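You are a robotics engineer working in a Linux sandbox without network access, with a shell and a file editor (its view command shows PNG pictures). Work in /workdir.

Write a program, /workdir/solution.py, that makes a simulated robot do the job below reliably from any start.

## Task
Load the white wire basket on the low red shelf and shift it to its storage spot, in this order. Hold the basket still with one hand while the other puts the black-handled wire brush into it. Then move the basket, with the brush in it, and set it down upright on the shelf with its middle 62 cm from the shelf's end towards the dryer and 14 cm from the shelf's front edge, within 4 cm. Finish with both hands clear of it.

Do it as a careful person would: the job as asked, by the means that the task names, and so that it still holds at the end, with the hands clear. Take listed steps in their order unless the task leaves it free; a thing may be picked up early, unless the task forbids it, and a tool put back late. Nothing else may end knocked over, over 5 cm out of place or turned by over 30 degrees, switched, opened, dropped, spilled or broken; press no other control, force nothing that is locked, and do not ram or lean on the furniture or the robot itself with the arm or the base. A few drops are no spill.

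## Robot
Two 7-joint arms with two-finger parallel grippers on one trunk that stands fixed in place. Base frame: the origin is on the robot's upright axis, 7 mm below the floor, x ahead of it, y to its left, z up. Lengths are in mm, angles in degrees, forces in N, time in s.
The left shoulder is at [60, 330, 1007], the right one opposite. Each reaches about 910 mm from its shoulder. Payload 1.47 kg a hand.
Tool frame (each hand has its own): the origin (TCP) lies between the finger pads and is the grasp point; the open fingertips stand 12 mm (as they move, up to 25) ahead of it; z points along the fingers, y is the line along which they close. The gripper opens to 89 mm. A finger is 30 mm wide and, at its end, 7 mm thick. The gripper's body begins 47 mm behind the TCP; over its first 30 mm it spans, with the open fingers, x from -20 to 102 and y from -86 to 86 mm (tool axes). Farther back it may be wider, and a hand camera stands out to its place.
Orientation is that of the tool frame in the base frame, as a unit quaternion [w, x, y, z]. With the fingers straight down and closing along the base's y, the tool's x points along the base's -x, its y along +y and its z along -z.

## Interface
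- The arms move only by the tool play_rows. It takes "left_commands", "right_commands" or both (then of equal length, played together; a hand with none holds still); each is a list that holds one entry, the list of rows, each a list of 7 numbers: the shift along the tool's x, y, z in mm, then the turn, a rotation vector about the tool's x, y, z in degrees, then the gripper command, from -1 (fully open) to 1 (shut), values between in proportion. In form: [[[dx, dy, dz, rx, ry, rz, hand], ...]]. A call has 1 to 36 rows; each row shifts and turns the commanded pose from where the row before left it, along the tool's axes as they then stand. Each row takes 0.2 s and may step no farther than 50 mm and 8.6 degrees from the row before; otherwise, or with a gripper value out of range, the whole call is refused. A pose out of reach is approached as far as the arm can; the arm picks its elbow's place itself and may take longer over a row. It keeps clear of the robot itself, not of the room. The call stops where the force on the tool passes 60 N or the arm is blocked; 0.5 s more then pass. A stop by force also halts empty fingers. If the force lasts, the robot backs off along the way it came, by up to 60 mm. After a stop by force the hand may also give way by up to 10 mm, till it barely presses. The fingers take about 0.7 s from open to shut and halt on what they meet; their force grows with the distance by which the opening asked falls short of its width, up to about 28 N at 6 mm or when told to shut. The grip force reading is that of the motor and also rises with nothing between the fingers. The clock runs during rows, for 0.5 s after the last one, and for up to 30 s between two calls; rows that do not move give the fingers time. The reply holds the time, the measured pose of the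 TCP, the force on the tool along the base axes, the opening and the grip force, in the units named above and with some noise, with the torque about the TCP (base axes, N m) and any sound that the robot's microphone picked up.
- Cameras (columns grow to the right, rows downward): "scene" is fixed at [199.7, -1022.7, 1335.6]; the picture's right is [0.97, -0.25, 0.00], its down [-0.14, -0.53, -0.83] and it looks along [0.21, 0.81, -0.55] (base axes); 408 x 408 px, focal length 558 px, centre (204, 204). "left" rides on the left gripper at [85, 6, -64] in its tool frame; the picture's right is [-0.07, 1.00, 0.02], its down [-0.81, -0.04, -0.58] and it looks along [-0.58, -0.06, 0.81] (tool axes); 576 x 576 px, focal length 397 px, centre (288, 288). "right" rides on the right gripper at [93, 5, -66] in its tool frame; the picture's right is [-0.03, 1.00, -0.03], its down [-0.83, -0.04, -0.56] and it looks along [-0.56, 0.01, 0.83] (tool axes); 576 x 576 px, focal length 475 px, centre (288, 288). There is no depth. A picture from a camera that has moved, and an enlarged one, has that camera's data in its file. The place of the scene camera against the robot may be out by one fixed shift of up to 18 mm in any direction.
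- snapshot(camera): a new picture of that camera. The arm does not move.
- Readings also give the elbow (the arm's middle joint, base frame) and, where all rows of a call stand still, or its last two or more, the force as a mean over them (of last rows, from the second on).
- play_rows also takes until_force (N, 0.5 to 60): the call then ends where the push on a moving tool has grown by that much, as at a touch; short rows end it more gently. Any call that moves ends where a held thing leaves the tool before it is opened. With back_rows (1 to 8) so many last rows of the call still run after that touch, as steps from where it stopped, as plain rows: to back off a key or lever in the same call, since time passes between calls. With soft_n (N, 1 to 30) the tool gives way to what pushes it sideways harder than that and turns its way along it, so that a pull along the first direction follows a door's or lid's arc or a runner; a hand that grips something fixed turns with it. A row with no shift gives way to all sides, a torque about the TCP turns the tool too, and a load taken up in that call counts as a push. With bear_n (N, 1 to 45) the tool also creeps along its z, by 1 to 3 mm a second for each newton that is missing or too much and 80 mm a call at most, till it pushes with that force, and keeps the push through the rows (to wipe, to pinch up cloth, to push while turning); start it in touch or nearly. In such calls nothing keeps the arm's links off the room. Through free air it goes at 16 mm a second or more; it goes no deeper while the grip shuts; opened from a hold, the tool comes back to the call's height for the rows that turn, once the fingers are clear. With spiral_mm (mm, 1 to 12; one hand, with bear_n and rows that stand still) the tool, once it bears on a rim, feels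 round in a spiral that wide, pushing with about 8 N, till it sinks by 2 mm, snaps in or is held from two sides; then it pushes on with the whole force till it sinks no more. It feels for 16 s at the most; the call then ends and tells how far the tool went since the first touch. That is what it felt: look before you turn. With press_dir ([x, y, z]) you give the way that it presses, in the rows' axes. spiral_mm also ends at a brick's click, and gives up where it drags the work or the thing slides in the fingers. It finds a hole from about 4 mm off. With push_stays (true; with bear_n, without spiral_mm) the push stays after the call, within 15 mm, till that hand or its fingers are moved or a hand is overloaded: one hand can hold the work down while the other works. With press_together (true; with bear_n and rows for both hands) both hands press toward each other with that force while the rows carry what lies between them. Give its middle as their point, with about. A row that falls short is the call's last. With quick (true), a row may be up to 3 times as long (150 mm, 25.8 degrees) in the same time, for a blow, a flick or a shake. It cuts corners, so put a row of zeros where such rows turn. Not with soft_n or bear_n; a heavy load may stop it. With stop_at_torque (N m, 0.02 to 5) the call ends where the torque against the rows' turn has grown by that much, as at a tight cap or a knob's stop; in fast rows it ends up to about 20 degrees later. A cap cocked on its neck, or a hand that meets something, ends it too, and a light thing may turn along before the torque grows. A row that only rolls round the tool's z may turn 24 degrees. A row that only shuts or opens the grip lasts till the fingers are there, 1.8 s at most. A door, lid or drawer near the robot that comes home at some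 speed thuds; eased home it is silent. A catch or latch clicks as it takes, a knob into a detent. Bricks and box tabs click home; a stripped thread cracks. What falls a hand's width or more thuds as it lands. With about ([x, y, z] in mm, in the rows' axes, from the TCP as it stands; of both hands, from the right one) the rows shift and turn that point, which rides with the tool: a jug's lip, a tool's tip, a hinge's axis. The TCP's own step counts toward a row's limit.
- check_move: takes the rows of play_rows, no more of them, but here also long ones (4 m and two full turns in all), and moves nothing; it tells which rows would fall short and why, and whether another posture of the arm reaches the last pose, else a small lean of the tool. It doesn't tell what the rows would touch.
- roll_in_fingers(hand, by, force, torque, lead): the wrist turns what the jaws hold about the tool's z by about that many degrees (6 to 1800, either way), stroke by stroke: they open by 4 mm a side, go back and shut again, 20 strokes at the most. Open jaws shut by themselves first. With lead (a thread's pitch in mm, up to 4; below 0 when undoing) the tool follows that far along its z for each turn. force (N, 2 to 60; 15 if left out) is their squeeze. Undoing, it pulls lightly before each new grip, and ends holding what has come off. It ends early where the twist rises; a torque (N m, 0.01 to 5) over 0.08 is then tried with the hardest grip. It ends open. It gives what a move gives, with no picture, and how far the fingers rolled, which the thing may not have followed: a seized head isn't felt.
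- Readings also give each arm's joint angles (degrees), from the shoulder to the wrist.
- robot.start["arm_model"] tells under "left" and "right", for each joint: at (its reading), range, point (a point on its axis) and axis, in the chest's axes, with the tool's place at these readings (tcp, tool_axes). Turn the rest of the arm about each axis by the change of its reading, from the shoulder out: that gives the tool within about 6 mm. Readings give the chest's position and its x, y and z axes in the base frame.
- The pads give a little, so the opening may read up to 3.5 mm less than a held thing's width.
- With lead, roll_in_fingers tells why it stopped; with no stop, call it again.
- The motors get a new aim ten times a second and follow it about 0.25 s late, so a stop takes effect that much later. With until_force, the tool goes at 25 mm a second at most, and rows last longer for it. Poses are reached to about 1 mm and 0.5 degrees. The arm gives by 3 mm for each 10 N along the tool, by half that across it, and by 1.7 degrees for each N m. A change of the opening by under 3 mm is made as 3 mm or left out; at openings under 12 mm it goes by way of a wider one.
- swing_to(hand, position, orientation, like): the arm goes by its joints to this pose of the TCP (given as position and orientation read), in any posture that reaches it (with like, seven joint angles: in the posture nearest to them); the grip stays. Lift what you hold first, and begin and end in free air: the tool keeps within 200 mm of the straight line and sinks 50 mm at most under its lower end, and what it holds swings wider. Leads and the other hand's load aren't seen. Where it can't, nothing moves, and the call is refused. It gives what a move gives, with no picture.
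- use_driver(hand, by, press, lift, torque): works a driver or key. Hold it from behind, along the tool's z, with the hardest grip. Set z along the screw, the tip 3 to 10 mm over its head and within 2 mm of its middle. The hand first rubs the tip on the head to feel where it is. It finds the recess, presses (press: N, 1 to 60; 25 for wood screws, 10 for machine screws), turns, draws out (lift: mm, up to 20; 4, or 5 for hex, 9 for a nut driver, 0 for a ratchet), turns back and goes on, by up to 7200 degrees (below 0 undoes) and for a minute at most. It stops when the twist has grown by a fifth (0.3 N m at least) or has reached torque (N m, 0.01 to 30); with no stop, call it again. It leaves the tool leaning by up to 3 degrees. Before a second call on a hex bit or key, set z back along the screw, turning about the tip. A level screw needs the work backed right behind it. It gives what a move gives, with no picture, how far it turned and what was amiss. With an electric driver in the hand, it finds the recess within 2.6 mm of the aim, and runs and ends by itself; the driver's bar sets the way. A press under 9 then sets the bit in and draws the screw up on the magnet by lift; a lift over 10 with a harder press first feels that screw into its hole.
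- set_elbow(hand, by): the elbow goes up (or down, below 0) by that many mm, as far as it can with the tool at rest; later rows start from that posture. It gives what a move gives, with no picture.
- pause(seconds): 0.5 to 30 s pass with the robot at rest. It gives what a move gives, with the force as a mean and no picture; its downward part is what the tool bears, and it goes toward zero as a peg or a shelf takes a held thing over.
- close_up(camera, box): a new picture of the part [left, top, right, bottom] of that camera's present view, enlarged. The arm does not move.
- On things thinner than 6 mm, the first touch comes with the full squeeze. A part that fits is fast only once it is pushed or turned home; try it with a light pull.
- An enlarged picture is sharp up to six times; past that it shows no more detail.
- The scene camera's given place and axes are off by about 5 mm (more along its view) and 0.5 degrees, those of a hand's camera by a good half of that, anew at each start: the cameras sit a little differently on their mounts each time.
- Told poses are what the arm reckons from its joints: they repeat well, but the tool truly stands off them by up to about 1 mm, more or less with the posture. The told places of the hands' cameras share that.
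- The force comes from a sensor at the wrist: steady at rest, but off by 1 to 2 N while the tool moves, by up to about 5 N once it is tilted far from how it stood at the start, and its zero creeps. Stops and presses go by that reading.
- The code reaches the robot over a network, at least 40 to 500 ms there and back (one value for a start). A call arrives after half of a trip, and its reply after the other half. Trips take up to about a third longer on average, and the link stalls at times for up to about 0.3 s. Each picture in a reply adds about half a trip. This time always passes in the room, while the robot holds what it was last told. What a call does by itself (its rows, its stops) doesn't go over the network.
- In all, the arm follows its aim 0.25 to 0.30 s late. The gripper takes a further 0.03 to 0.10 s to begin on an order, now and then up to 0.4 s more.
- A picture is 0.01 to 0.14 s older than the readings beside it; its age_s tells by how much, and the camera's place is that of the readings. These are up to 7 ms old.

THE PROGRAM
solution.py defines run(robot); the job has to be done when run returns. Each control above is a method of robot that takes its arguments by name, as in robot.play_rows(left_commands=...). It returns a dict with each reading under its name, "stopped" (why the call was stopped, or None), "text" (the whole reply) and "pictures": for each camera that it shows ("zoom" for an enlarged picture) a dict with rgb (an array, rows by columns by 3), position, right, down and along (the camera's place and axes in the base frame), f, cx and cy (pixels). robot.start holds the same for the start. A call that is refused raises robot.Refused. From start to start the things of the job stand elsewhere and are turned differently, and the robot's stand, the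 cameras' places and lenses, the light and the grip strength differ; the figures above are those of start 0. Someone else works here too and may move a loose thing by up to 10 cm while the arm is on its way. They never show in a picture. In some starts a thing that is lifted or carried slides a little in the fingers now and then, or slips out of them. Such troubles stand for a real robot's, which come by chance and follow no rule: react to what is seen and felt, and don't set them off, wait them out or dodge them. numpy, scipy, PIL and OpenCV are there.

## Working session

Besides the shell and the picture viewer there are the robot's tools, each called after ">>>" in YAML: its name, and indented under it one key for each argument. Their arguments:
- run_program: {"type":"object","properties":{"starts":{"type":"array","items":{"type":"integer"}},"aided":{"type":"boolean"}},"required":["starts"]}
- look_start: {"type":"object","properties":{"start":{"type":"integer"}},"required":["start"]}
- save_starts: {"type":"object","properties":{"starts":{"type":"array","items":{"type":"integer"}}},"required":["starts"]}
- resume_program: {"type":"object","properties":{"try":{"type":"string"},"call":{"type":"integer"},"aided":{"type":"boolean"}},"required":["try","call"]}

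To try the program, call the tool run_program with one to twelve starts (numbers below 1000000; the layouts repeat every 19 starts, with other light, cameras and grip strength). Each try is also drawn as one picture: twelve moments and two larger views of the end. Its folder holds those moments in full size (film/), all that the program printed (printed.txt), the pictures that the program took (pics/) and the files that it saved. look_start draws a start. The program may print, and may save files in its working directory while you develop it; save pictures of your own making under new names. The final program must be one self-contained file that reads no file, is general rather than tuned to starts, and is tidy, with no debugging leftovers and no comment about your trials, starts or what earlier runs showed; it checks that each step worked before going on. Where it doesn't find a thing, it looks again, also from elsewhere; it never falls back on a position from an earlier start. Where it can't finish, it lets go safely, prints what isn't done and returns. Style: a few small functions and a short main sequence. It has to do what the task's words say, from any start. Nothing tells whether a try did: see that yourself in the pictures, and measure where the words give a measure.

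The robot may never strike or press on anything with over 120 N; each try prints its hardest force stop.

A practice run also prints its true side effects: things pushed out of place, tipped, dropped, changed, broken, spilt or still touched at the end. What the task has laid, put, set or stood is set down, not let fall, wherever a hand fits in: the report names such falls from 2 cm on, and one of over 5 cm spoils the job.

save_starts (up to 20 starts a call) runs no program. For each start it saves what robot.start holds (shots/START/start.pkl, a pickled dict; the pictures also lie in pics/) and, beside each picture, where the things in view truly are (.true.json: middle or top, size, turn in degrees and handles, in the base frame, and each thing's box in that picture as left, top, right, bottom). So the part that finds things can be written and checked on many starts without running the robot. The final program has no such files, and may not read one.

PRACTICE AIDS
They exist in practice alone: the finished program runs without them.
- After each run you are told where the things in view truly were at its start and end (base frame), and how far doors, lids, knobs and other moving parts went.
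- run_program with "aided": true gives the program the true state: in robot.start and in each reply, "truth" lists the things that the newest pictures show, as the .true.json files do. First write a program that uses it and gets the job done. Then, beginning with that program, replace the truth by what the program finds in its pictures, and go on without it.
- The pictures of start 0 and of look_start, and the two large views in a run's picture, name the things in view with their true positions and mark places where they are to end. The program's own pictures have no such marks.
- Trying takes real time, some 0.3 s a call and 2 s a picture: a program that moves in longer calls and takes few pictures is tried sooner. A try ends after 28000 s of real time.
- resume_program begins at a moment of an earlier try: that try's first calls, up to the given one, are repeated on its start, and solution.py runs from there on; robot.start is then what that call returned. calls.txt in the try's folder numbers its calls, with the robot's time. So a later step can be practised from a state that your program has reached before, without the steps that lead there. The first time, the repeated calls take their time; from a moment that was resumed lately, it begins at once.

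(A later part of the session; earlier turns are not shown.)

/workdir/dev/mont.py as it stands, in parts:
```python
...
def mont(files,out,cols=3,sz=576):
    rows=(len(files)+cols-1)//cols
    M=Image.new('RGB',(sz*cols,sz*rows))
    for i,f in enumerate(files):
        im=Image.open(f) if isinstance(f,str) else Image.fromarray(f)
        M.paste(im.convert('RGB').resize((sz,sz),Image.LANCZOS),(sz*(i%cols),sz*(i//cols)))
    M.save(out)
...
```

```bash
cd /workdir && cat dev/p3_job.py dev/p9_log.py dev/build.sh
```

```text
# ---------------------------------------------------------------- the job

def first_look(rig):
    """Draw the hands back, turn their cameras to the far side and find the shelf roughly."""
    views = [View(rig.robot.start["pictures"][hand]) for hand in SIDE]
    for turn in (0, -25, 25):
        rig.move({hand: Frame(np.zeros(3), turn).pose([450, 220 * side, 960, 0, 0, 22]) for hand, side in SIDE.items()})
        views += [rig.look(hand) for hand in SIDE]
        shelf = find_shelf(views[2:], rough_shelf_height(views))
        if shelf:
            return shelf
    raise Trouble("the red shelf was not found")


def survey(rig):
    """Measure the shelf, the basket and the other things, from several places along the shelf."""
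    shelf = first_look(rig)
    for shift in (0, -60, 60):
        views = {hand: [] for hand in SIDE}
        for stations in ((200, 620), (310, 780), (420, 940)):
            rig.move({hand: look_pose(shelf, station + shift) for hand, station in zip(SIDE, stations)})
            for hand in SIDE:
                views[hand].append(rig.look(hand))
        both = views["left"] + views["right"]
        shelf = find_shelf(both, rough_shelf_height(both)) or shelf
        basket = find_basket(views["left"], shelf)
        measured = basket and find_shelf(both, basket.origin[2] - WIRE_RADIUS)
        if measured and views["left"][0].sees(measured.to_base([[measured.depth / 2, 40, 0]])).all():
            return Scene(measured, basket, find_clutter(views["right"], measured))
    raise Trouble("the basket or the shelf's end was not found")


def travel(rig, scene, hand, goal, balls=HAND_BALLS):
    """Rise to the goal's height and go there, bending the way off the wall where the hand turns."""
    rig.rise_to([hand], goal[2])
    way = goal - rig.pose(hand)
    path = np.linspace(rig.pose(hand), goal, 2 + int(max(np.linalg.norm(way[:3]) / 28, np.abs(way[3:]).sum() / 8)))
    gaps = scene.wall_gap(path, balls)
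    path[:, :3] -= np.maximum(min(25, gaps[0], gaps[-1]) - gaps, 0)[:, None] * scene.shelf.matrix()[:, 0]
    return rig.follow({hand: path})


def stand_back(rig, scene, hands, around):
    """Open these hands and take them up to where they look down, on either side of a place."""
    if any(rig.gap[hand] == 0 for hand in hands):
        rig.jaws(hands, READY_GAP)
    rig.rise_to(hands, scene.height(TRAVEL_HEIGHT))
    from_end = -scene.shelf.to_local(around)[1]
    goals = {hand: look_pose(scene.shelf, from_end - 190 * SIDE[hand]) for hand in hands}
    # The hand that moves outward goes first, to make way for the other.
    for hand in sorted(hands, key=lambda hand: SIDE[hand] * (rig.pose(hand) - goals[hand])[1]):
        travel(rig, scene, hand, goals[hand])


def look_around(rig, scene):
    """Let go, and find the basket and the brush anew from above. Gives the brush."""
    for from_end in (500, 620, 390):
        stand_back(rig, scene, list(SIDE), scene.shelf.to_base([0, -from_end, 0]))
        views = [rig.look(hand) for hand in SIDE]
        nearest = min(views, key=lambda view: np.linalg.norm(view.position - scene.basket.origin))
        basket, brush = find_basket([nearest], scene.shelf, scene.basket.size), find_brush(views, scene.shelf)
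        if basket and brush:
            scene.basket = basket
            return brush
    raise Trouble("the brush was not found" if basket else "the basket was not found")


def take_end(rig, scene, hand):
    """Grip this hand's end of the basket, looking again on the way down. True if it is held."""
    if rig.holds(hand):
        return True
    rig.jaws([hand], READY_GAP)
    for _ in range(TRIES):
        expected = scene.basket
        if np.linalg.norm((rig.pose(hand) - plan_end_grip(rig, scene, hand))[:2]) > 30:
            travel(rig, scene, hand, at_height(plan_end_grip(rig, scene, hand), scene.height(TRAVEL_HEIGHT)))
        travel(rig, scene, hand, raised(plan_end_grip(rig, scene, hand), 70))
        found = find_basket([rig.look(hand)], scene.shelf, expected.size)
        if not found:
            return False
        scene.basket = found
        if not found.matches(expected, 15, 4):
            continue
        grip = plan_end_grip(rig, scene, hand)
        if rig.move({hand: raised(grip, 50)}) and rig.move({hand: grip}, 5.0, until_force=6.0):
            seen, share = fit_basket([rig.look(hand)], found, 0)
            if share > 0.4 and seen.matches(found, 8, 3):
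                rig.jaws([hand], 0)
                if rig.holds(hand):
                    return True
                rig.jaws([hand], READY_GAP)
    return False


def brush_stays(rig, scene, hand, brush):
    """The brush as this hand sees it now, if it is still where it was."""
    seen, quality = fit_brush([rig.look(hand)], scene.shelf, brush, 0)
    return seen if quality > 1.1 and seen.matches(brush, 10, 6) else None


def take_brush(rig, scene, pick):
    """Grip the brush by its handle, looking again on the way down. Gives how it is held, or None."""
    hand = pick.hand
    rig.jaws([hand], READY_GAP)
    for _ in range(TRIES):
        travel(rig, scene, hand, at_height(pick.pose, scene.height(TRAVEL_HEIGHT)))
        brush = find_brush([rig.look(hand)], scene.shelf)
        if not brush:
            return None
        before, pick = pick, plan_transfer(rig, scene, hand, brush)
        if pick.merit < before.merit + POOR_MERIT / 2:
            return None
        if np.linalg.norm((pick.pose - before.pose)[:2]) > 30:
            continue
        travel(rig, scene, hand, at_height(pick.pose, scene.height(TRAVEL_HEIGHT)))
        if not (rig.move({hand: raised(pick.pose, 55)}, 25.0) and brush_stays(rig, scene, hand, brush)):
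            continue
        rig.move({hand: raised(pick.pose, 15)}, 5.0, until_force=6.0)
        if rig.touch_down([hand], 35, 3.0) and rig.pose(hand)[2] < pick.pose[2] + 15:
            rig.lift([hand], TIP_CLEARANCE)
            if brush_stays(rig, scene, hand, brush):
                rig.jaws([hand], 0)
                if 0.5 * BRUSH_THICK < rig.opening(hand) < 1.5 * BRUSH_THICK:
                    return pick
                rig.jaws([hand], READY_GAP)
    return None


def carry_brush(rig, scene, pick, goal):
    """Lift the brush over the basket's rim and bring it above the goal. True if it is still held there."""
    hand = pick.hand
    above = at_height(goal, scene.basket.origin[2] + scene.basket.size[2] + 90)
    if not rig.rise_to([hand], above[2]):
        return False
    # The brush leaves its neighbours before it is turned.
    way = (above - rig.pose(hand)) * [1, 1, 0, 0, 0, 0]
    if np.linalg.norm(way) > 200 and not rig.move({hand: rig.pose(hand) + way * 0.25}, 28.0):
        return False
    return travel(rig, scene, hand, above, np.r_[HAND_BALLS, pick.load]) and rig.holds(hand)


def lay_brush(rig, hand, goal):
    """Lower the brush till it lies, and let go of it. True if it was held to the end."""
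    if rig.move({hand: raised(goal, 40)}, 20.0):
        rig.move({hand: raised(goal, 12)}, 5.0, until_force=8.0)
    laid = rig.holds(hand) and rig.touch_down([hand], rig.pose(hand)[2] - goal[2] + 20, 4.0) and rig.holds(hand)
    rig.lift([hand], 2)
    rig.jaws([hand], RELEASE_GAP)
    return laid


def put_brush_in(rig, scene, brush):
    """One attempt: a hand holds the basket and the other lays the brush in it. True if that went through."""
    pick = max((plan_transfer(rig, scene, hand, brush) for hand in SIDE), key=lambda p: p.merit - 0.4 * SIDE[p.hand])
    loader, holder = pick.hand, next(hand for hand in SIDE if hand != pick.hand)
    in_reach = pick.merit > POOR_MERIT
    arms_cross = SIDE[holder] * scene.basket.to_local(brush.origin)[1] > scene.basket.size[1] / 2
    if arms_cross:
        stand_back(rig, scene, [holder], brush.origin + 130 * SIDE[holder] * scene.shelf.matrix()[:, 1])
    elif in_reach and not take_end(rig, scene, holder):
        return False
    pick = take_brush(rig, scene, pick)
    if pick and not in_reach:
        pass_brush_on(rig, scene, pick)
    if not (pick and in_reach and carry_brush(rig, scene, pick, plan_lay(rig, scene, pick)[0])):
        return False
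    if not take_end(rig, scene, holder):
        return False
    goal = plan_lay(rig, scene, pick)[0]
    if not (carry_brush(rig, scene, pick, goal) and lay_brush(rig, loader, goal)):
        return False
    rig.rise_to([loader], scene.height(TRAVEL_HEIGHT))
    return rig.holds(holder)


def pass_brush_on(rig, scene, pick):
    """Lay the brush on the shelf beside the basket, where either hand reaches it."""
    along = scene.shelf.to_local(scene.basket.origin)[1] - scene.basket.size[1] / 2 - 140
    goal = scene.shelf.pose([110, along, 0, 0, 0, pick.pose[5]])
    goal = raised(goal, tip_depth(goal) + TIP_CLEARANCE)
    if carry_brush(rig, scene, pick, goal):
        lay_brush(rig, pick.hand, goal)


def load_basket(rig, scene):
    brush = look_around(rig, scene)
    for _ in range(TRIES):
        laid = put_brush_in(rig, scene, brush)
        if laid:
            brush = find_brush([rig.look(hand) for hand in SIDE if not rig.holds(hand)], scene.shelf)
        if not (laid and brush and scene.contains(brush)):
            let_go(rig)
            brush = look_around(rig, scene)
        if laid and scene.contains(brush):
            return
    raise Trouble("the brush could not be laid in the basket")


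def carry_basket(rig, scene):
    """With a hand at each end, lift the basket a little and bring it over its spot."""
    basket, spot = scene.basket, scene.spot()
    shift, turn = (spot.origin - basket.origin) * [1, 1, 0], wrap(spot.yaw - basket.yaw, 180)
    if not rig.lift(SIDE, CARRY_LIFT, 6.0):
        return
    shares = (1 - np.cos(np.linspace(0, np.pi, 4 + int(max(np.linalg.norm(shift) / 14, abs(turn) / 1.5))))) / 2
    paths = {}
    for hand in SIDE:
        grip = np.r_[basket.to_local(rig.pose(hand)[:3]), rig.pose(hand)[3:] - [basket.yaw, 0, 0]]
        paths[hand] = np.array([Frame(basket.origin + k * shift, basket.yaw + k * turn).pose(grip) for k in shares])
    if all(rig.holds(hand) for hand in SIDE):
        rig.follow(paths)


def shift_basket(rig, scene):
    for _ in range(TRIES):
        if all(take_end(rig, scene, hand) for hand in SIDE):
            carry_basket(rig, scene)
            rig.touch_down(SIDE, CARRY_LIFT + 10, 5.0)
        brush = look_around(rig, scene)
        if not scene.contains(brush):
            load_basket(rig, scene)
        elif np.linalg.norm((scene.basket.origin - scene.spot().origin)[:2]) < 20:
            return
    raise Trouble("the basket is not at its storage spot")


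def let_go(rig):
    """Set down whatever is held and open the hands."""
    for hand in SIDE:
        if rig.holds(hand):
            rig.touch_down([hand], 300, 4.0)
    rig.jaws(SIDE, READY_GAP)


def run(robot):
    rig = Rig(robot)
    try:
        scene = survey(rig)
        load_basket(rig, scene)
        shift_basket(rig, scene)
        print("Done: the basket stands at its storage spot with the brush in it.")
    except (Trouble, robot.Refused) as reason:
        print("Not done:", reason)
        let_go(rig)
        rig.rise_to(SIDE, robot.start["left_position"][2])


# ---- development wrapper
import pickle as _pk, inspect as _in, traceback as _tb
np.set_printoptions(suppress=True,precision=1,linewidth=250)
_LOG=[];_PICS=[]
def _who(): return '<'.join([f.function for f in _in.stack(0)[2:8] if f.function not in('follow','move','call','w','<listcomp>','<genexpr>','run','<module>')][:2])
class _Proxy:
    def __init__(s,r): s.r=r; s.start=r.start; s.Refused=r.Refused; s.last=r.start; s.n=0
    def __getattr__(s,name):
        def call(**k):
            r=getattr(s.r,name)(**k); s.n+=1
            if name=='snapshot':
                c=k['camera']; _PICS.append(dict(r['pictures'][c],cam=c,tag=_who(),n=s.n,truth=r.get('truth'),state={a:b for a,b in s.last.items() if a not in('pictures','text','truth','arm_model')})); _LOG.append(f'{s.n} snap {c} #{len(_PICS)-1} {_who()}')
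            elif 'time' in r:
                s.last=r; o=f"{s.n} t{r['time']} {_who()}"
                for h in SIDE:
                    if h+'_commands' in k:
                        w,x,y,z=r[h+'_orientation']; e=(Rotation.from_quat([x,y,z,w])*tool_axes(np.zeros(6))).as_euler('ZXY',degrees=True)*[1,1,-1]
                        f=lambda v,d=0:' '.join(f'{a:.{d}f}' for a in v)
                        o+=f" |{h[0]} {f(r[h+'_position'])} a {f(e)} F {f(r[h+'_ft_force'],1)} g {r[h+'_finger_gap']} q[{f(r[h+'_joint angles'])}]"
                extra={a:b for a,b in r.items() if a not in s.start and 'allow' not in a}
                _LOG.append(o+(f" STOP {r['stopped']}" if r['stopped'] else '')+(f' {extra}' if extra else ''))
            return r
        return call
def _spy(name):
    fn=globals()[name]
    def w(*a,**k):
        r=fn(*a,**k); t=r
        if name=='plan_transfer': t=(r.hand,r.pose,round(r.merit,2))
        if name=='find_clutter': t=len(r),(-a[1].to_local(r)[:,1]).min() if len(r) else None
        import re
        _LOG.append('    '+name+' '+re.sub(r'(\.\d\d)\d+',r'\1',str(t).replace('np.float64','').replace('array','').replace('origin=','')));return r
    globals()[name]=w
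for _n in('find_shelf','fit_basket','fit_brush','plan_transfer','find_clutter'): _spy(_n)
_run=run
def run(robot):
    try: _run(_Proxy(robot))
    except Exception: _LOG.append(_tb.format_exc()); raise
    finally:
        open('log.txt','w').write('\n'.join(_LOG)+'\n'); _pk.dump(_PICS,open('pics.pkl','wb'))
cd /workdir
cat dev/p0_head.py dev/p1_see.py dev/p2_move.py dev/p3_job.py > solution.py
[ "$1" = final ] || cat dev/p9_log.py >> solution.py
python3 -c "import solution"
```

```bash
cd /workdir && cat dev/p1_see.py; ls runs/009_start0 runs/009_start0/film; sed -n 25,62p runs/009_start0/log.txt | cut -c1-260
```

```text
# ---------------------------------------------------------------- seeing

class View:
    """A picture with its camera, as maps of lightness and of the shelf's red."""

    def __init__(self, picture, fingers=()):
        self.position = np.array(picture["position"], float)
        self.axes = np.array([picture["right"], picture["down"], picture["along"]], float)
        self.focal, self.centre = picture["f"], np.array([picture["cx"], picture["cy"]]) - 0.5
        logs = np.log(cv2.GaussianBlur(np.float32(picture["rgb"]), (0, 0), 1.0) + 6)
        redness = logs[..., 0] - logs[..., 1]
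        typical = np.median(redness[redness >= min(0.6 * np.percentile(redness, 97), redness.max())])
        self.redness = redness / max(typical, 0.7)
        self.red = np.clip((self.redness - 0.3) / 0.4, 0, 1)
        self.light = logs[..., 1]
        self.clear = np.ones(redness.shape, np.float32)
        for corners in fingers:
            cv2.fillConvexPoly(self.clear, cv2.convexHull(np.int32(self.project(corners)[0])), 0)

    def project(self, points):
        local = (points - self.position) @ self.axes.T
        depth = np.maximum(local[..., 2], 1.0)
        return self.centre + self.focal * local[..., :2] / depth[..., None], depth

    def sample(self, image, points):
        return pixel_values(image, self.project(points)[0])

    def sees(self, points):
        return pixel_values(self.clear, self.project(points)[0], "constant") > 0.99


def pixel_values(image, pixels, mode="nearest"):
    return ndimage.map_coordinates(image, [pixels[..., 1], pixels[..., 0]], order=1, mode=mode)


def shows_red(views, points):
    return np.array([view.sees(points) & (view.sample(view.red, points) > 0.6) for view in views])


def room_grid(z, cell):
    return grid(np.arange(-50, 950, cell), np.arange(-850, 850, cell), [z])[:, :, 0]


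def rough_shelf_height(views):
    """The height at which the views agree best on the outline of what is red."""
    def agreement(z):
        points = room_grid(z, 5)
        edges = np.array([np.gradient(cv2.GaussianBlur(view.sample(view.red, points), (0, 0), 1.2))
                          * ndimage.minimum_filter(view.sees(points), 5) for view in views])
        return (edges.sum(0) ** 2).sum() / ((edges ** 2).sum() + 1)
    heights = np.arange(300.0, 700.0, 7)
    scores = np.array([agreement(z) for z in heights])
    return heights[np.argmax(scores - ndimage.median_filter(scores, 17, mode="nearest"))] - WIRE_RADIUS


def find_shelf(views, z):
    """The largest red patch at that height, squared up by its sharpest edges; or None."""
    points = room_grid(z, 3)
    red = ndimage.binary_closing(shows_red(views, points).any(0), iterations=4)
    labels, count = ndimage.label(ndimage.binary_opening(red, iterations=5))
    if count == 0:
        return None
    top = points[labels == 1 + np.argmax(np.bincount(labels.ravel())[1:])]

    def crispness(yaw):
        counts = np.histogram(Frame(np.zeros(3), yaw).to_local(top)[:, 0], 3000, (-1500, 1500))[0]
        return np.ptp(ndimage.gaussian_filter1d(counts.astype(float), 3, order=1))

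    frame = Frame(np.zeros(3), max(np.arange(-65, 65, 0.25), key=crispness))
    across, along, _ = frame.to_local(top).T
    (front, back), (begin, end) = extent(across), extent(along)
    if not 180 < back - front < 420 or end - begin < 400:
        return None
    return trim_end(views, Shelf(frame.to_base([front, end, z]), frame.yaw, back - front))


def extent(values):
    """Where the values begin and end, strays left out."""
    counts, edges = np.histogram(values, 3000, (-1500, 1500))
    counts = ndimage.gaussian_filter1d(counts.astype(float), 3)
    full = np.flatnonzero(counts > 0.45 * np.percentile(counts[counts > 0.1], 75))
    return edges[full[0]], edges[full[-1] + 1]


def trim_end(views, shelf):
    """Put the shelf's end where the redness falls across its whole depth: what lies beyond may be reddish too."""
    along = np.arange(-150, 40, 2.0)
    points = shelf.to_base(grid(np.arange(10, shelf.depth - 10, 4), along, [0])[:, :, 0])
    fall = 0.0
    for view in views:
        redness = ndimage.grey_closing(view.sample(view.redness, points), (1, 16))
        slope = -ndimage.gaussian_filter1d(redness, 1.5, axis=1, order=1)
        fall = fall + (np.tanh(slope / 0.1) * view.sees(points)).sum(0)
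    return replace(shelf, origin=shelf.to_base([0, along[np.argmax(fall)], 0])) if fall.max() > 8 else shelf


def basket_wires(size):
    """The basket's rim, foot ring and handles as pairs of end points."""
    x, y, z = size[0] / 2, size[1] / 2, size[2]
    a, b = x - CORNER_RADIUS, y - CORNER_RADIUS
    wires = []
    for s in (1, -1):
        for level in (0, z):
            wires += [[(s * x, -b, level), (s * x, 0, level)], [(s * x, 0, level), (s * x, b, level)],
                      [(-a, s * y, level), (a, s * y, level)]]
        wires.append([(t * HANDLE_HALF, s * (y + HANDLE_OUT), z + HANDLE_OUT) for t in (1, -1)])
    return np.array(wires)


def wire_points(size, count=16):
    """Points on the basket's wires, and the wires' directions there."""
    wires = basket_wires(size)
    span = wires[:, 1] - wires[:, 0]
    points = wires[:, :1] + span[:, None] * ((np.arange(count) + 0.5) / count)[:, None]
    return points.reshape(-1, 3), np.repeat(span / np.linalg.norm(span, axis=1)[:, None], count, 0)


def top_grid(shelf, z, cell):
    """Points at a height z over the part of the shelf that the hands can reach."""
    xs, ys = np.arange(-120, shelf.depth + 40, cell), np.arange(-1100, 120, cell)
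    return shelf.to_base(grid(xs, ys, [z - shelf.origin[2]])[:, :, 0])


def match(evidence, points, weights, yaw, cell):
    """For each cell, the weighted sum of the evidence under a turned pattern of points."""
    cells = np.round(Frame(np.zeros(3), yaw).to_base(points)[:, :2] / cell).astype(int)
    half = np.abs(cells).max(0)
    kernel = np.zeros(2 * half + 1, np.float32)
    np.add.at(kernel, tuple((cells + half).T), weights)
    return cv2.filter2D(np.float32(evidence), -1, kernel, borderType=cv2.BORDER_CONSTANT)


def wire_evidence(view, points):
    lines = np.tanh(ndimage.white_tophat(view.sample(view.light, points), 10) / 0.8)
    return (cv2.GaussianBlur(lines, (0, 0), 0.9) - 0.3) * view.sees(points)


def search_basket(views, shelf, size, cell=3.0):
    """The place on the shelf where the basket's outline covers most thin light lines."""
    foot = top_grid(shelf, shelf.origin[2] + WIRE_RADIUS, cell)
    points = wire_points(size, 30)[0]
    layers = [(sum(wire_evidence(view, foot + [0, 0, z]) for view in views), points[points[:, 2] == z])
              for z in np.unique(points[:, 2])]
    yaws = np.arange(-60, 60, 1.5)
    scores = np.array([sum(match(evidence, layer, 1, yaw, cell) for evidence, layer in layers) for yaw in yaws])
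    turn, row, column = np.unravel_index(scores.argmax(), scores.shape)
    return Basket(foot[row, column], shelf.yaw + yaws[turn], np.array(size))


def trace_wires(view, basket, span):
    """For the basket's points: if in view, if a wire lies within span of them, its normal and pixel."""
    points, ways = wire_points(basket.size)
    pixels, depth = view.project(basket.to_base(points))
    tangents = view.project(basket.to_base(points + ways))[0] - pixels
    normals = tangents[:, ::-1] * [1, -1] / (np.linalg.norm(tangents, axis=1)[:, None] + 1e-9)
    scale = (view.focal / depth)[:, None]
    offsets = np.arange(-12, 12.1, 0.25) * scale

    def light(shift):
        return pixel_values(view.light, pixels[:, None] + (offsets + shift)[..., None] * normals[:, None])

    inner, outer = 0.4 * WIRE_RADIUS * scale, 1.2 * WIRE_RADIUS * scale + 1.0
    ridge = np.minimum(light(inner) - light(outer), light(-inner) - light(-outer))
    ridge = ndimage.gaussian_filter1d(np.maximum(ridge, 0), 3, axis=1)
    peaks = (ridge > 0.05) & (ridge == ndimage.maximum_filter1d(ridge, 21, axis=1))
    distance = np.where(peaks, np.abs(offsets / scale), np.inf)
    nearest = np.take_along_axis(offsets, distance.argmin(1)[:, None], 1)
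    seen = view.sees(basket.to_base(points))
    return seen, seen & (distance.min(1) < span), normals, pixels + nearest * normals


def fit_basket(views, guess, size_leeway):
    """Lay the wire model on the pictures. Gives the basket and the share of it that was found."""
    def basket(x):
        return Basket(guess.origin + x[:3], guess.yaw + x[3], guess.size * (1 + size_leeway * x[4:]))

    def misfit(x):
        points = basket(x).to_base(wire_points(basket(x).size)[0])
        errors = [((view.project(points)[0] - pixels) * normals).sum(1)[found]
                  for view, (_, found, normals, pixels) in zip(views, traces)]
        return np.concatenate(errors + [x[:4] / 20, x[4:]])

    x = np.zeros(7)
    for span in (10, 7, 5, 3, 3):
        traces = [trace_wires(view, basket(x), span) for view in views]
        x = optimize.least_squares(misfit, x, loss="cauchy", f_scale=span / 4).x
    seen, found = np.sum([trace_wires(view, basket(x), 1.5)[:2] for view in views], axis=(0, 2))
    return basket(x), found / max(seen, 60)


def find_basket(views, shelf, size=None):
    """The basket, or None. With no size given that is measured too, which takes two views."""
    sizes = [size] if size is not None else [np.multiply(BASKET_SIZE, k) for k in (0.95, 1.0, 1.05)]
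    fits = [fit_basket(views, search_basket(views, shelf, s), 0.04 * (size is None)) for s in sizes]
    basket, share = max(fits, key=lambda fit: fit[1])
    return basket if share > 0.55 else None


def brush_pattern(length, side):
    """Points on the brush, with weights that add up to 1, and around it, adding up to -1."""
    points = grid(np.arange(-130, 131, 2), np.arange(-50, 51, 2), [0])[:, :, 0]
    x, y = points[..., 0] / BRUSH_LENGTH, points[..., 1]
    bristles = (x > 0.5 - BRISTLE_SHARE) & (side * y > 0) & (side * y < BRUSH_THICK / 2 + BRISTLE_HEIGHT)
    body = (np.abs(x) < 0.5) & ((np.abs(y) < BRUSH_THICK / 2) | bristles)
    distance = ndimage.distance_transform_edt(~body)
    border = (distance > 1.5) & (distance < 6.5)
    weights = body / body.sum() - border / border.sum()
    return points[body | border] * [length / BRUSH_LENGTH, 1, 1], weights[body | border]


def brush_evidence(views, shelf, points):
    """1 where the views show black on the shelf, -1 where they show red, 0 where neither."""
    total, seen = 0.0, 1e-6
    for view in views:
        red, dark = view.sample(view.red, points), np.clip(9 - 2 * view.sample(view.light, points), 0, 1)
        across = shelf.to_local(points)[..., 0]
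        weight = view.sees(points) * (across > 0) * (across < shelf.depth)
        total, seen = total + weight * ((1 - red) * dark - red), seen + weight
    return total / seen, np.minimum(seen, 1)


def fit_brush(views, shelf, guess, length_leeway):
    """Lay the brush's outline on the pictures. Gives the brush and how well it fits, up to 2."""
    points, weights = brush_pattern(guess.length, guess.side)

    def brush(x):
        return replace(guess, origin=guess.to_base([x[0], x[1], 0]), yaw=guess.yaw + x[2],
                       length=guess.length * (1 + length_leeway * np.tanh(x[3] / 10)))

    def evidence(x):
        return brush_evidence(views, shelf, brush(x).to_base(points * [brush(x).length / guess.length, 1, 1]))

    x = optimize.minimize(lambda x: 2e-5 * (x @ x) - evidence(x)[0] @ weights, np.zeros(4), method="Nelder-Mead",
                          options=dict(initial_simplex=np.r_[np.zeros((1, 4)), 3 * np.eye(4)], xatol=0.2)).x
    values, seen = evidence(x)
    parts = [np.maximum(weights, 0), np.minimum(weights, 0)]
    return brush(x), sum(values @ part / max(abs(seen @ part), 0.25) for part in parts)


def find_brush(views, shelf, cell=2.0):
    """The brush, lying on the shelf or on the basket's floor, or None."""
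    plane = top_grid(shelf, shelf.origin[2] + BRUSH_THICK / 2, cell)
    evidence = brush_evidence(views, shelf, plane)[0]
    fits = []
    for side in (-1, 0, 1):
        pattern, yaws = brush_pattern(BRUSH_LENGTH, side), np.arange(-180, 180, 4.0)
        scores = np.array([match(evidence, *pattern, yaw, cell) for yaw in yaws])
        turn, row, column = np.unravel_index(scores.argmax(), scores.shape)
        guess = Brush(plane[row, column], shelf.yaw + yaws[turn], BRUSH_LENGTH, side)
        fits.append(fit_brush(views, shelf, guess, 0.1))
    brush, quality = max(fits, key=lambda fit: fit[1] + 0.1 * abs(fit[0].side))
    return brush if quality > 1.1 else None


def find_clutter(views, shelf):
    """Points that fill the other things on the shelf: what hides the top in every view, and all below it."""
    points = shelf.to_base(grid(np.arange(0, shelf.depth, 8), np.arange(-1100, 0, 8), np.arange(300, 0, -15)))
    counted, hiding = 0, 0
    for view in views:
        rays = points - view.position
        behind = shelf.to_local(view.position + rays * (shelf.origin - view.position)[2] / rays[..., 2:])
        counts = view.sees(points) & (behind[..., 0] > 5) & (behind[..., 0] < shelf.depth - 15)
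        lighter = view.sample(view.light, points) > np.median(view.light[view.red >= view.red.max()]) + 0.75
        counted, hiding = counted + counts, hiding + (counts & lighter)
    solid = ndimage.binary_opening((hiding == counted) & (counted >= 2), np.ones((3, 3, 1)))
    return points[np.maximum.accumulate(solid, axis=2)]


runs/009_start0:
calls.txt
film
film.png
log.txt
pics
pics.pkl
printed.txt
solution.py

runs/009_start0/film:
00_0s.png
01_18s.png
02_44s.png
03_64s.png
04_81s.png
05_109s.png
06_132s.png
07_164s.png
08_195s.png
09_230s.png
10_286s.png
11_327s.png
18 snap right #9 look<look_around
    fit_basket (Basket(([485. , 118.6, 481.3]), yaw=(9.31), size=([200. , 360. , 150.1])), (0.80))
    fit_brush (Brush(([ 475.1, -266.4,  487.8]), yaw=(88.65), length=(183.49), side=-1), (1.28))
    fit_brush (Brush(([ 485.4, -266.6,  487.8]), yaw=(-101.27), length=(185.39), side=0), (1.55))
    fit_brush (Brush(([ 485.3, -268.2,  487.8]), yaw=(78.48), length=(183.71), side=1), (1.81))
    plan_transfer ('left', ([ 483. , -279.6,  515.6, -101.5,   24. ,   30. ]), (-1.52))
    plan_transfer ('right', ([ 483. , -279.6,  502.6,   78.5,    0. ,   10. ]), (-0.1))
19 t38.9 jaws<take_end |l 519 158 958 a -3 0 25 F 0.3 -0.1 0.2 g 50.2 q[-30 -15 52 138 6 28 16] {'left_mean force': [0.21, -0.25, 0.07], 'right_mean force': [-0.17, -0.37, -0.14]}
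20 t41.5 travel<take_end |l 454 301 838 a 9 -0 15 F 0.3 0.0 0.1 g 50.2 q[-33 -10 40 156 9 18 9]
21 t43.6 travel<take_end |l 456 304 704 a 10 0 15 F 0.4 -0.3 0.2 g 50.2 q[-26 25 19 142 -93 8 92]
22 snap left #10 look<take_end
    fit_basket (Basket(([485.1, 118.2, 480.6]), yaw=(9.27), size=([200. , 360. , 150.1])), (0.74))
23 t46.0 take_end<put_brush_in |l 456 301 684 a 9 0 15 F 0.4 -0.1 0.2 g 50.2 q[-25 29 19 139 -103 10 101]
24 t49.1 take_end<put_brush_in |l 455 302 635 a 9 -0 15 F -0.1 -0.1 -0.1 g 50.2 q[-28 40 22 133 -118 14 113]
25 snap left #11 look<take_end
    fit_basket (Basket(([484.3, 118. , 481.8]), yaw=(9.09), size=([200. , 360. , 150.1])), (0.45))
26 t51.1 jaws<take_end |l 455 302 635 a 9 -1 15 F 0.8 1.6 0.1 g 14.5 q[-28 41 22 133 -119 14 114] {'left_mean force': [-0.14, 1.02, 0.36], 'right_mean force': [-0.2, -0.2, 0.23]}
27 t52.7 jaws<take_brush |r 502 -221 959 a -3 -0 25 F -0.2 -0.2 0.3 g 50.2 q[-63 -56 69 139 64 53 -25] {'left_mean force': [-0.31, 0.77, 1.02], 'right_mean force': [-0.18, -0.2, 0.22]}
28 t56.2 travel<take_brush |r 483 -279 838 a 78 -0 10 F 0.1 0.0 0.0 g 50.2 q[-95 -22 97 136 44 48 -108]
29 snap right #12 look<take_brush
    fit_brush (Brush(([ 477.5, -267.3,  487.8]), yaw=(89.19), length=(184.21), side=-1), (1.38))
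    fit_brush (Brush(([ 487.8, -267.5,  487.8]), yaw=(-101.09), length=(185.87), side=0), (1.60))
    fit_brush (Brush(([ 488. , -269. ,  487.8]), yaw=(78.53), length=(184.36), side=1), (1.92))
    plan_transfer ('right', ([ 485.7, -280.3,  502.6,   78.5,    0. ,   10. ]), (-0.1))
30 t60.1 travel<take_brush |r 486 -281 839 a 79 0 10 F 0.3 0.0 0.1 g 50.2 q[-96 -22 97 135 44 48 -108]
31 t63.6 take_brush<put_brush_in |r 486 -280 557 a 79 0 10 F 0.3 0.1 -0.3 g 50.2 q[-136 -62 147 118 95 37 -143]
32 snap right #13 look<brush_stays
    fit_brush (Brush(([ 487.1, -271.3,  487.8]), yaw=(78.57), length=(184.36), side=1), (1.57))
33 t66.8 take_brush<put_brush_in |r 486 -280 518 a 79 -0 10 F 0.3 0.1 -0.2 g 50.2 q[-138 -69 150 113 100 36 -146]
34 t69.8 touch_down<take_brush |r 486 -280 502 a 79 -0 10 F 0.4 0.0 0.1 g 50.2 q[-138 -71 150 111 101 36 -147] STOP stopped in row 10 (right hand): the force on the tool changed by as much as was asked; the commanded pose now lies on the row's line, as far alo
35 t70.9 lift<take_brush |r 486 -280 506 a 79 -0 10 F 0.7 -0.2 -0.4 g 50.2 q[-138 -71 150 112 101 36 -147]
36 snap right #14 look<brush_stays
    fit_brush (Brush(([ 487.1, -269.9,  487.8]), yaw=(78.57), length=(184.36), side=1), (1.31))
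37 t72.9 jaws<take_brush |r 486 -280 507 a 79 -0 10 F 0.7 -0.1 -0.2 g 18.2 q[-138 -71 150 112 101 36 -146] {'left_mean force': [-0.42, 0.53, 0.78], 'right_mean force': [0.56, -0.12, -0.07]}
38 t75.7 rise_to<carry_brush |r 486 -280 721 a 79 -0 10 F 0.5 -0.4 -0.2 g 0.0 q[-120 -36 127 134 69 40 -126] STOP stopped in row 9 (right hand): the held thing left the tool; the commanded pose is now the measured one {'heard': 'thud', 'stopped in row 9 (right
39 t77.1 touch_down<let_go |l 455 302 634 a 9 -2 15 F 0.3 0.7 -0.4 g 14.5 q[-29 41 22 133 -120 13 114] STOP stopped in row 3 (left hand): the force on the tool changed by as much as was asked; the commanded pose now lies on the row's line, as far along as the 
40 t78.7 jaws<let_go |l 455 302 634 a 9 -1 15 F 0.0 -0.2 -0.1 g 49.5 q[-29 41 22 133 -120 14 114] |r 486 -280 721 a 79 -0 10 F 0.5 -0.3 -0.1 g 49.5 q[-120 -36 127 134 69 40 -126] {'left_mean force': [0.04, 0.03, -0.03], 'right_mean force': [0.46, -0.33, -0.15]
41 t81.5 rise_to<stand_back |l 454 302 838 a 9 -2 15 F -0.5 0.1 -0.3 g 49.5 q[-43 -13 52 155 21 19 -1] |r 485 -279 839 a 79 -0 10 F 0.3 0.1 -0.3 g 49.5 q[-95 -21 97 136 44 48 -108]
```

```bash
cd /workdir && cat dev/mont.py; cat dev/motion.py | head -80; sed -n 28,45p runs/009_start0/calls.txt | cut -c1-200; ls runs/009_start0/pics | head -50
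```

```text
import sys
from PIL import Image
def mont(files,out,cols=3,sz=576):
    rows=(len(files)+cols-1)//cols
    M=Image.new('RGB',(sz*cols,sz*rows))
    for i,f in enumerate(files):
        im=Image.open(f) if isinstance(f,str) else Image.fromarray(f)
        M.paste(im.convert('RGB').resize((sz,sz),Image.LANCZOS),(sz*(i%cols),sz*(i//cols)))
    M.save(out)
if __name__=='__main__': mont(sys.argv[3:],'/workdir/dev/m.png',int(sys.argv[1]),int(sys.argv[2]))
import numpy as np, pickle
from scipy.spatial.transform import Rotation
HANDS=('left','right'); FULL_GAP=89.; np.set_printoptions(suppress=True)
def axes(pose): return Rotation.from_euler('ZXY',np.asarray(pose)[...,3:]+[0,180,0],degrees=True)
class Rig:
    def __init__(s,robot):
        s.robot=robot; s.reading=robot.start; s.gap=dict.fromkeys(HANDS,FULL_GAP); s.pics=[]
        s.yaw={h:m['at'][6]*m['axis'][6][2] for h,m in robot.start['arm_model'].items()}
    def pose(s,h):
        w,x,y,z=s.reading[h+'_orientation']
        yaw,roll,pitch=(Rotation.from_quat([x,y,z,w])*Rotation.from_euler('X',180,degrees=True)).as_euler('ZXY',degrees=True)
        s.yaw[h]+=(yaw-s.yaw[h]+180)%360-180
        return np.array([*s.reading[h+'_position'],s.yaw[h],roll,-pitch])
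    def rows(s,h,path):
        R=axes(path); shift=R[:-1].inv().apply(np.diff(path[:,:3],axis=0)); turn=(R[:-1].inv()*R[1:]).as_rotvec(degrees=True)
        return np.c_[shift,turn,np.full(len(shift),1-2*s.gap[h]/FULL_GAP)].tolist()
    def move(s,goals,step=35,**opt):
        now={h:s.pose(h) for h in goals}
        n=int(max(max(np.linalg.norm((g-now[h])[:3])/step,np.abs((g-now[h])[3:]).sum()/8) for h,g in goals.items()))+1
        s.reading=s.robot.play_rows(**{h+'_commands':[s.rows(h,np.linspace(now[h],g,n+1))] for h,g in goals.items()},**opt)
        for h,g in goals.items():
            s.yaw[h]=g[3]; s.log.append(f"{h[0]} {np.round(g).astype(int)} err {np.round(s.pose(h)-g,1)} q {np.round(s.reading[h+'_joint angles']).astype(int)} {s.reading['stopped']} {s.reading['time']}")
    log=[]
    def jaws(s,gaps):
        s.gap.update(gaps); s.reading=s.robot.play_rows(**{h+'_commands':[[[0]*6+[1-2*g/FULL_GAP]]] for h,g in gaps.items()})
    def snap(s,c,tag=''):
        r=s.robot.snapshot(camera=c); s.pics.append(dict(r['pictures'][c],cam=c,tag=tag,truth=r.get('truth'),state={k:v for k,v in s.reading.items() if k not in('pictures','text','truth')})); return r
    def save(s): pickle.dump(s.pics,open('pics.pkl','wb')); open('log.txt','w').write('\n'.join(s.log))
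def thing(r,n): return next(t for t in r['truth'] if t['name']==n)
def shelf_frame(r):
    sh=thing(r,'low red shelf'); a=np.radians(sh['yaw']); n=np.array([np.cos(a),np.sin(a),0]); l=np.array([-np.sin(a),np.cos(a),0])
    return (lambda u,v,z: np.array(sh['top'])+l*(840-u)+n*(v-140)+[0,0,z]), sh['yaw']
28 56.2 s play_rows
29 56.5 s snapshot
30 60.1 s play_rows
31 63.6 s play_rows
32 64.0 s snapshot
33 66.8 s play_rows
34 69.8 s play_rows
35 70.9 s play_rows
36 71.2 s snapshot
37 72.9 s play_rows
38 75.7 s play_rows
39 77.1 s play_rows
40 78.7 s play_rows
41 81.5 s play_rows
42 83.4 s play_rows
43 86.9 s play_rows
44 89.0 s play_rows
45 91.1 s play_rows
000_left.json
000_left.png
000_right.json
000_right.png
000_scene.json
000_scene.png
003_left.json
003_left.png
004_right.json
004_right.png
006_left.json
006_left.png
008_right.json
008_right.png
010_left.json
010_left.png
011_right.json
011_right.png
014_left.json
014_left.png
015_right.json
015_right.png
022_left.json
022_left.png
023_right.json
023_right.png
028_left.json
028_left.png
033_left.json
033_left.png
038_right.json
038_right.png
042_right.json
042_right.png
047_right.json
047_right.png
060_left.json
060_left.png
061_right.json
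061_right.png
066_left.json
066_left.png
070_left.json
070_left.png
075_right.json
075_right.png
079_right.json
079_right.png
084_right.json
084_right.png
```

```bash
cd /workdir && python3 - <<'E'
import pickle,sys
sys.path.insert(0,'dev')
from mont import mont
P=pickle.load(open('runs/009_start0/pics.pkl','rb'))
mont([P[13]['rgb'],P[14]['rgb']],'dev/m.png',2,576)
E
grep -n "held thing" runs/009_start0/log.txt | cut -c1-200; grep -n "jaws<take_brush" runs/009_start0/log.txt | cut -c1-120
```

```text
59:38 t75.7 rise_to<carry_brush |r 486 -280 721 a 79 -0 10 F 0.5 -0.4 -0.2 g 0.0 q[-120 -36 127 134 69 40 -126] STOP stopped in row 9 (right hand): the held thing left the tool; the commanded pose is 
102:67 t132.4 rise_to<carry_brush |r 500 -285 632 a 82 0 10 F 0.4 -0.1 -0.8 g 0.0 q[-129 -54 136 124 84 43 -138] STOP stopped in row 6 (right hand): the held thing left the tool; the commanded pose is
146:97 t192.3 carry_brush<put_brush_in |r 499 -213 721 a 82 -0 10 F 0.8 0.0 -0.6 g 0.0 q[-108 -45 121 128 74 48 -122] STOP stopped in row 4 (right hand): the held thing left the tool; the commanded po
189:126 t247.8 rise_to<carry_brush |r 504 -252 627 a 87 0 10 F 0.3 -0.2 -0.7 g 0.0 q[-121 -59 132 121 87 48 -138] STOP stopped in row 6 (right hand): the held thing left the tool; the commanded pose i
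232:155 t305.5 rise_to<carry_brush |r 517 -258 722 a 94 -0 10 F 0.1 -0.1 -0.4 g 0.0 q[-113 -52 116 124 75 58 -138] STOP stopped in row 9 (right hand): the held thing left the tool; the commanded pose 
42:27 t52.7 jaws<take_brush |r 502 -221 959 a -3 -0 25 F -0.2 -0.2 0.3 g 50.2 q[-63 -56 69 139 64 53 -25] {'left_mean fo
58:37 t72.9 jaws<take_brush |r 486 -280 507 a 79 -0 10 F 0.7 -0.1 -0.2 g 18.2 q[-138 -71 150 112 101 36 -146] {'left_mea
85:56 t110.5 jaws<take_brush |r 502 -221 958 a -3 -0 25 F -0.1 0.0 -0.1 g 49.5 q[-64 -59 70 138 66 57 -27] {'left_mean f
101:66 t130.6 jaws<take_brush |r 502 -285 507 a 82 0 10 F -0.2 -0.2 2.0 g 18.2 q[-137 -73 146 109 98 40 -146] {'left_mea
128:85 t167.4 jaws<take_brush |r 502 -221 958 a -3 -0 25 F 0.4 -0.1 -0.1 g 49.5 q[-66 -63 70 138 69 60 -28] {'left_mean 
144:95 t188.1 jaws<take_brush |r 503 -304 507 a 82 -0 10 F 0.5 0.0 -0.5 g 18.2 q[-137 -75 144 109 100 43 -148] {'left_me
172:115 t225.8 jaws<take_brush |r 502 -221 959 a -3 -0 25 F 0.3 0.0 -0.1 g 50.2 q[-66 -63 69 138 69 60 -28] {'left_mean 
188:125 t245.8 jaws<take_brush |r 505 -251 507 a 87 -0 9 F 0.3 -0.1 -0.6 g 18.2 q[-129 -76 142 108 100 44 -144] {'left_m
215:144 t282.7 jaws<take_brush |r 502 -221 958 a -3 0 25 F 0.0 0.1 -0.1 g 50.5 q[-68 -67 69 138 72 64 -29] {'left_mean f
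231:154 t302.8 jaws<take_brush |r 518 -257 506 a 94 0 10 F 0.4 0.1 -0.3 g 18.2 q[-129 -79 139 104 98 49 -148] {'left_mea
```

View /workdir/dev/m.png

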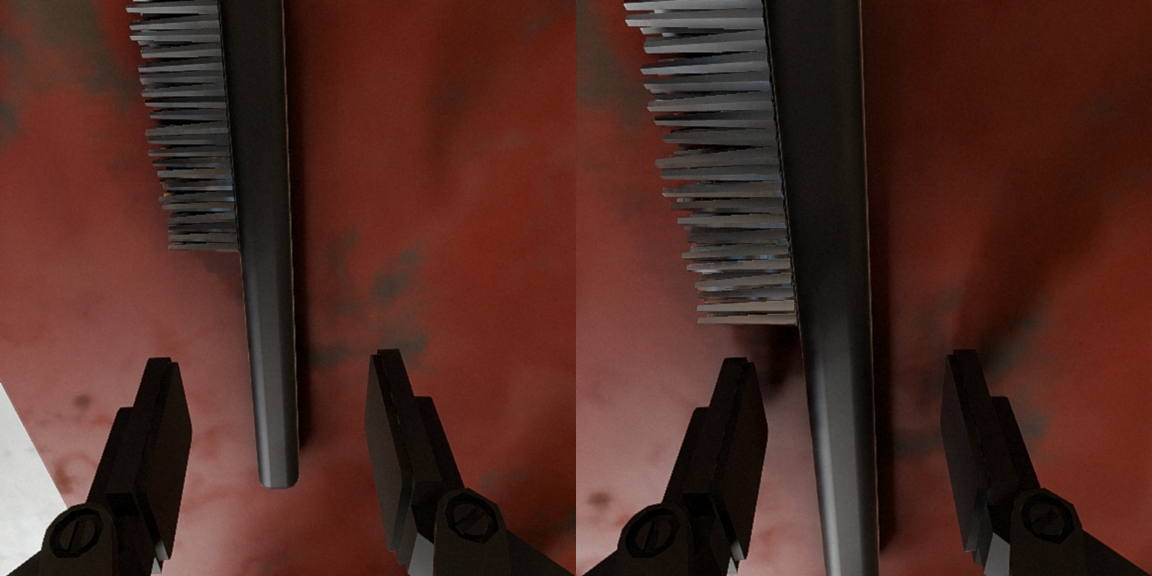

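```bash
cd /workdir && cat > solution.py <<'E'
import numpy as np, pickle
from scipy.spatial.transform import Rotation
def run(robot):
    pics=[]; S={'r':robot.start,'g':1-2*50/89}
    def up(d,n=3,**k):
        w,x,y,z=S['r']['right_orientation']; v=Rotation.from_quat([x,y,z,w]).inv().apply([0,0,d/n])
        S['r']=robot.play_rows(right_commands=[[[*map(float,v),0,0,0,S['g']]]*n],**k); rep(f'up{d}')
    def jaws(g):
        S['g']=1-2*g/89; S['r']=robot.play_rows(right_commands=[[[0]*6+[S['g']]]]); rep(f'jaws{g}')
    def rep(t):
        r=S['r']; print(t,r['time'],r['right_position'],r['right_ft_force'],r['right_moment'],r['right_finger_gap'],r['right_grasp_force'],(r['stopped'] or '')[:60])
    def snap():
        r=robot.snapshot(camera='right'); pics.append(r['pictures']['right']['rgb'])
        print('   ',[{k:v for k,v in t.items() if k not in('name','box')} for t in r['truth'] if 'brush' in t['name']])
    snap(); jaws(0); snap(); up(10,5); snap(); up(15,5); snap()
    for i in range(2):
        S['r']=robot.pause(seconds=2); rep('pause'); snap()
    pickle.dump(pics,open('p.pkl','wb'))
E
```

```text
(no output)
```

>>> resume_program:
  try: "009_start0"
  call: 35
  aided: true

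```text
start 0: the program ran to its end; ended at 85 s after 11 calls; force stops 0; side effects: rack scraper is still touched; freezer basket is still touched; picture: runs/010_start0/film.png
truly, at the start (base frame, mm): wire brush middle [474.0, -263.0, 486.0], turned 79.0 degrees; freezer basket middle [483.0, 119.0, 562.0], turned -170.0 degrees; low red shelf top [500.0, -369.0, 477.0], turned -3.0 degrees; wood filler tube middle [547.0, -462.0, 621.0], turned -49.0 degrees; stir stick middle [417.0, -558.0, 614.0], turned 2.0 degrees; stir stick middle [410.0, -550.0, 598.0], turned -6.0 degrees; painters caulk tube middle [555.0, -590.0, 621.0], turned -106.0 degrees
truly, at the end (base frame, mm): wire brush middle [477.0, -264.0, 512.0], turned 79.0 degrees; freezer basket middle [481.0, 118.0, 562.0], turned -171.0 degrees; low red shelf top [500.0, -369.0, 477.0], turned -3.0 degrees; wood filler tube middle [547.0, -462.0, 621.0], turned -49.0 degrees; enamel paint can middle [414.0, -530.0, 536.0], turned -83.0 degrees; stir stick middle [410.0, -550.0, 598.0], turned -6.0 degrees; stir stick middle [417.0, -558.0, 614.0], turned 2.0 degrees; pine board middle [547.0, 508.0, 423.0], turned -93.0 degrees; painters caulk tube middle [555.0, -590.0, 621.0], turned -106.0 degrees; walnut batten middle [598.0, 558.0, 443.0], turned -93.0 degrees; shelf rail middle [565.0, 649.0, 436.0], turned -93.0 degrees
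    [{'centre': [474.0, -263.0, 486.0], 'size': [190.0, 43.0, 18.0], 'yaw': 79.0, 'tilt': 0, 'foot_top_z': [477.0, 495.0]}]
jaws0 72.9 [486.2, -279.6, 506.5] [0.6, -0.2, -0.3] [0.11, 0.08, 0.04] 18.2 27.7 
    [{'centre': [477.0, -263.0, 486.0], 'size': [190.0, 43.0, 18.0], 'yaw': 79.0, 'tilt': 0, 'foot_top_z': [477.0, 495.0]}]
up10 75.3 [485.8, -279.6, 517.8] [0.1, 0.0, -1.3] [-0.02, 0.01, 0.01] 18.2 27.8 
    [{'centre': [476.0, -264.0, 497.0], 'size': [190.0, 43.0, 18.0], 'yaw': 79.0, 'tilt': 0, 'foot_top_z': [488.0, 506.0]}]
up15 77.9 [486.0, -280.1, 532.6] [0.4, -0.2, -1.2] [-0.01, 0.06, 0.03] 18.2 28.2 
    [{'centre': [477.0, -264.0, 512.0], 'size': [190.0, 43.0, 18.0], 'yaw': 79.0, 'tilt': 0, 'foot_top_z': [503.0, 521.0]}]
pause 81.2 [485.9, -280.1, 532.4] [0.5, 0.0, -1.4] [-0.04, 0.07, 0.03] 18.2 28.4 
    [{'centre': [477.0, -264.0, 512.0], 'size': [190.0, 43.0, 18.0], 'yaw': 79.0, 'tilt': 0, 'foot_top_z': [503.0, 521.0]}]
pause 84.6 [485.8, -280.1, 532.5] [0.4, -0.2, -1.4] [-0.01, 0.06, 0.02] 18.2 28.5 
    [{'centre': [477.0, -264.0, 512.0], 'size': [190.0, 43.0, 18.0], 'yaw': 79.0, 'tilt': 0, 'foot_top_z': [503.0, 521.0]}]
```

```bash
cd /workdir && python3 - <<'E'
s=open('solution.py').read()
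i=s.index("    snap(); jaws(0)")
s=s[:i]+'''    jaws(0); snap()
    for i in range(6):
        up(46,2); snap()
        if S['r']['right_finger_gap']<3: break
    pickle.dump(pics,open('p.pkl','wb'))
'''
open('solution.py','w').write(s); open('dev/exp_grip.py','w').write(s)
E
```

```text
(no output)
```

>>> resume_program:
  try: "009_start0"
  call: 35
  aided: true

```text
start 0: the program ran to its end; ended at 84 s after 14 calls; force stops 0; side effects: rack scraper is still touched; freezer basket is still touched; picture: runs/011_start0/film.png
truly, at the start (base frame, mm): wire brush middle [474.0, -263.0, 486.0], turned 79.0 degrees; freezer basket middle [483.0, 119.0, 562.0], turned -170.0 degrees; low red shelf top [500.0, -369.0, 477.0], turned -3.0 degrees; wood filler tube middle [547.0, -462.0, 621.0], turned -49.0 degrees; stir stick middle [417.0, -558.0, 614.0], turned 2.0 degrees; stir stick middle [410.0, -550.0, 598.0], turned -6.0 degrees; painters caulk tube middle [555.0, -590.0, 621.0], turned -106.0 degrees
truly, at the end (base frame, mm): wire brush middle [477.0, -264.0, 762.0], turned 79.0 degrees; freezer basket middle [481.0, 118.0, 562.0], turned -171.0 degrees; low red shelf top [500.0, -369.0, 477.0], turned -3.0 degrees; wood filler tube middle [547.0, -462.0, 621.0], turned -49.0 degrees; pine board middle [547.0, 508.0, 423.0], turned -93.0 degrees; stir stick middle [417.0, -558.0, 614.0], turned 2.0 degrees; stir stick middle [414.0, -554.0, 605.0], turned -2.0 degrees; stir stick middle [410.0, -550.0, 598.0], turned -6.0 degrees; walnut batten middle [598.0, 558.0, 443.0], turned -93.0 degrees; enamel paint can middle [414.0, -530.0, 536.0], turned -83.0 degrees; painters caulk tube middle [555.0, -590.0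, 621.0], turned -106.0 degrees; bed rail middle [586.0, 601.0, 427.0], turned -93.0 degrees; shelf rail middle [565.0, 649.0, 436.0], turned -93.0 degrees
jaws0 72.4 [486.2, -279.6, 506.6] [0.6, -0.2, -0.4] [0.07, 0.06, 0.01] 18.2 27.6 
    [{'centre': [477.0, -263.0, 486.0], 'size': [190.0, 43.0, 18.0], 'yaw': 79.0, 'tilt': 0, 'foot_top_z': [477.0, 495.0]}]
up46 74.2 [485.2, -279.9, 552.7] [0.6, -0.2, -1.4] [0.0, 0.08, 0.03] 18.2 27.8 
    [{'centre': [476.0, -263.0, 532.0], 'size': [190.0, 43.0, 18.0], 'yaw': 79.0, 'tilt': 0, 'foot_top_z': [523.0, 541.0]}]
up46 76.0 [485.4, -280.2, 598.2] [0.2, -0.2, -1.0] [-0.01, 0.03, 0.02] 18.2 28.2 
    [{'centre': [476.0, -264.0, 578.0], 'size': [190.0, 43.0, 18.0], 'yaw': 79.0, 'tilt': 0, 'foot_top_z': [569.0, 587.0]}]
up46 77.9 [486.1, -280.5, 644.8] [0.4, -0.1, -1.4] [-0.01, 0.05, 0.03] 18.2 28.4 
    [{'centre': [477.0, -264.0, 624.0], 'size': [190.0, 43.0, 18.0], 'yaw': 79.0, 'tilt': 0, 'foot_top_z': [615.0, 633.0]}]
up46 79.7 [485.3, -279.6, 691.2] [0.3, -0.1, -1.4] [-0.02, 0.03, 0.02] 18.2 27.7 
    [{'centre': [476.0, -263.0, 670.0], 'size': [190.0, 43.0, 18.0], 'yaw': 79.0, 'tilt': 0, 'foot_top_z': [661.0, 679.0]}]
up46 81.5 [485.9, -279.6, 737.4] [0.4, 0.2, -1.2] [-0.06, 0.05, 0.03] 18.2 27.4 
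    [{'centre': [477.0, -264.0, 716.0], 'size': [190.0, 43.0, 18.0], 'yaw': 79.0, 'tilt': 0, 'foot_top_z': [707.0, 725.0]}]
up46 83.3 [486.0, -279.7, 783.3] [0.4, 0.3, -1.5] [-0.06, 0.06, 0.02] 18.2 28.2 
    [{'centre': [477.0, -264.0, 762.0], 'size': [190.0, 43.0, 18.0], 'yaw': 79.0, 'tilt': 0, 'foot_top_z': [753.0, 771.0]}]
```

```bash
cd /workdir && python3 - <<'E'
s=open('dev/exp_grip.py').read()
i=s.index("    jaws(0); snap()")
s=s[:i].replace("r['truth']","r.get('truth',[])")+'''    snap(); jaws(0); up(214,9); snap()
    S['r']=robot.pause(seconds=2); rep('pause'); snap()
    pickle.dump(pics,open('p.pkl','wb'))
'''
open('solution.py','w').write(s)
E
cat runs/009_start0/printed.txt
```

```text
Not done: the brush could not be laid in the basket
```

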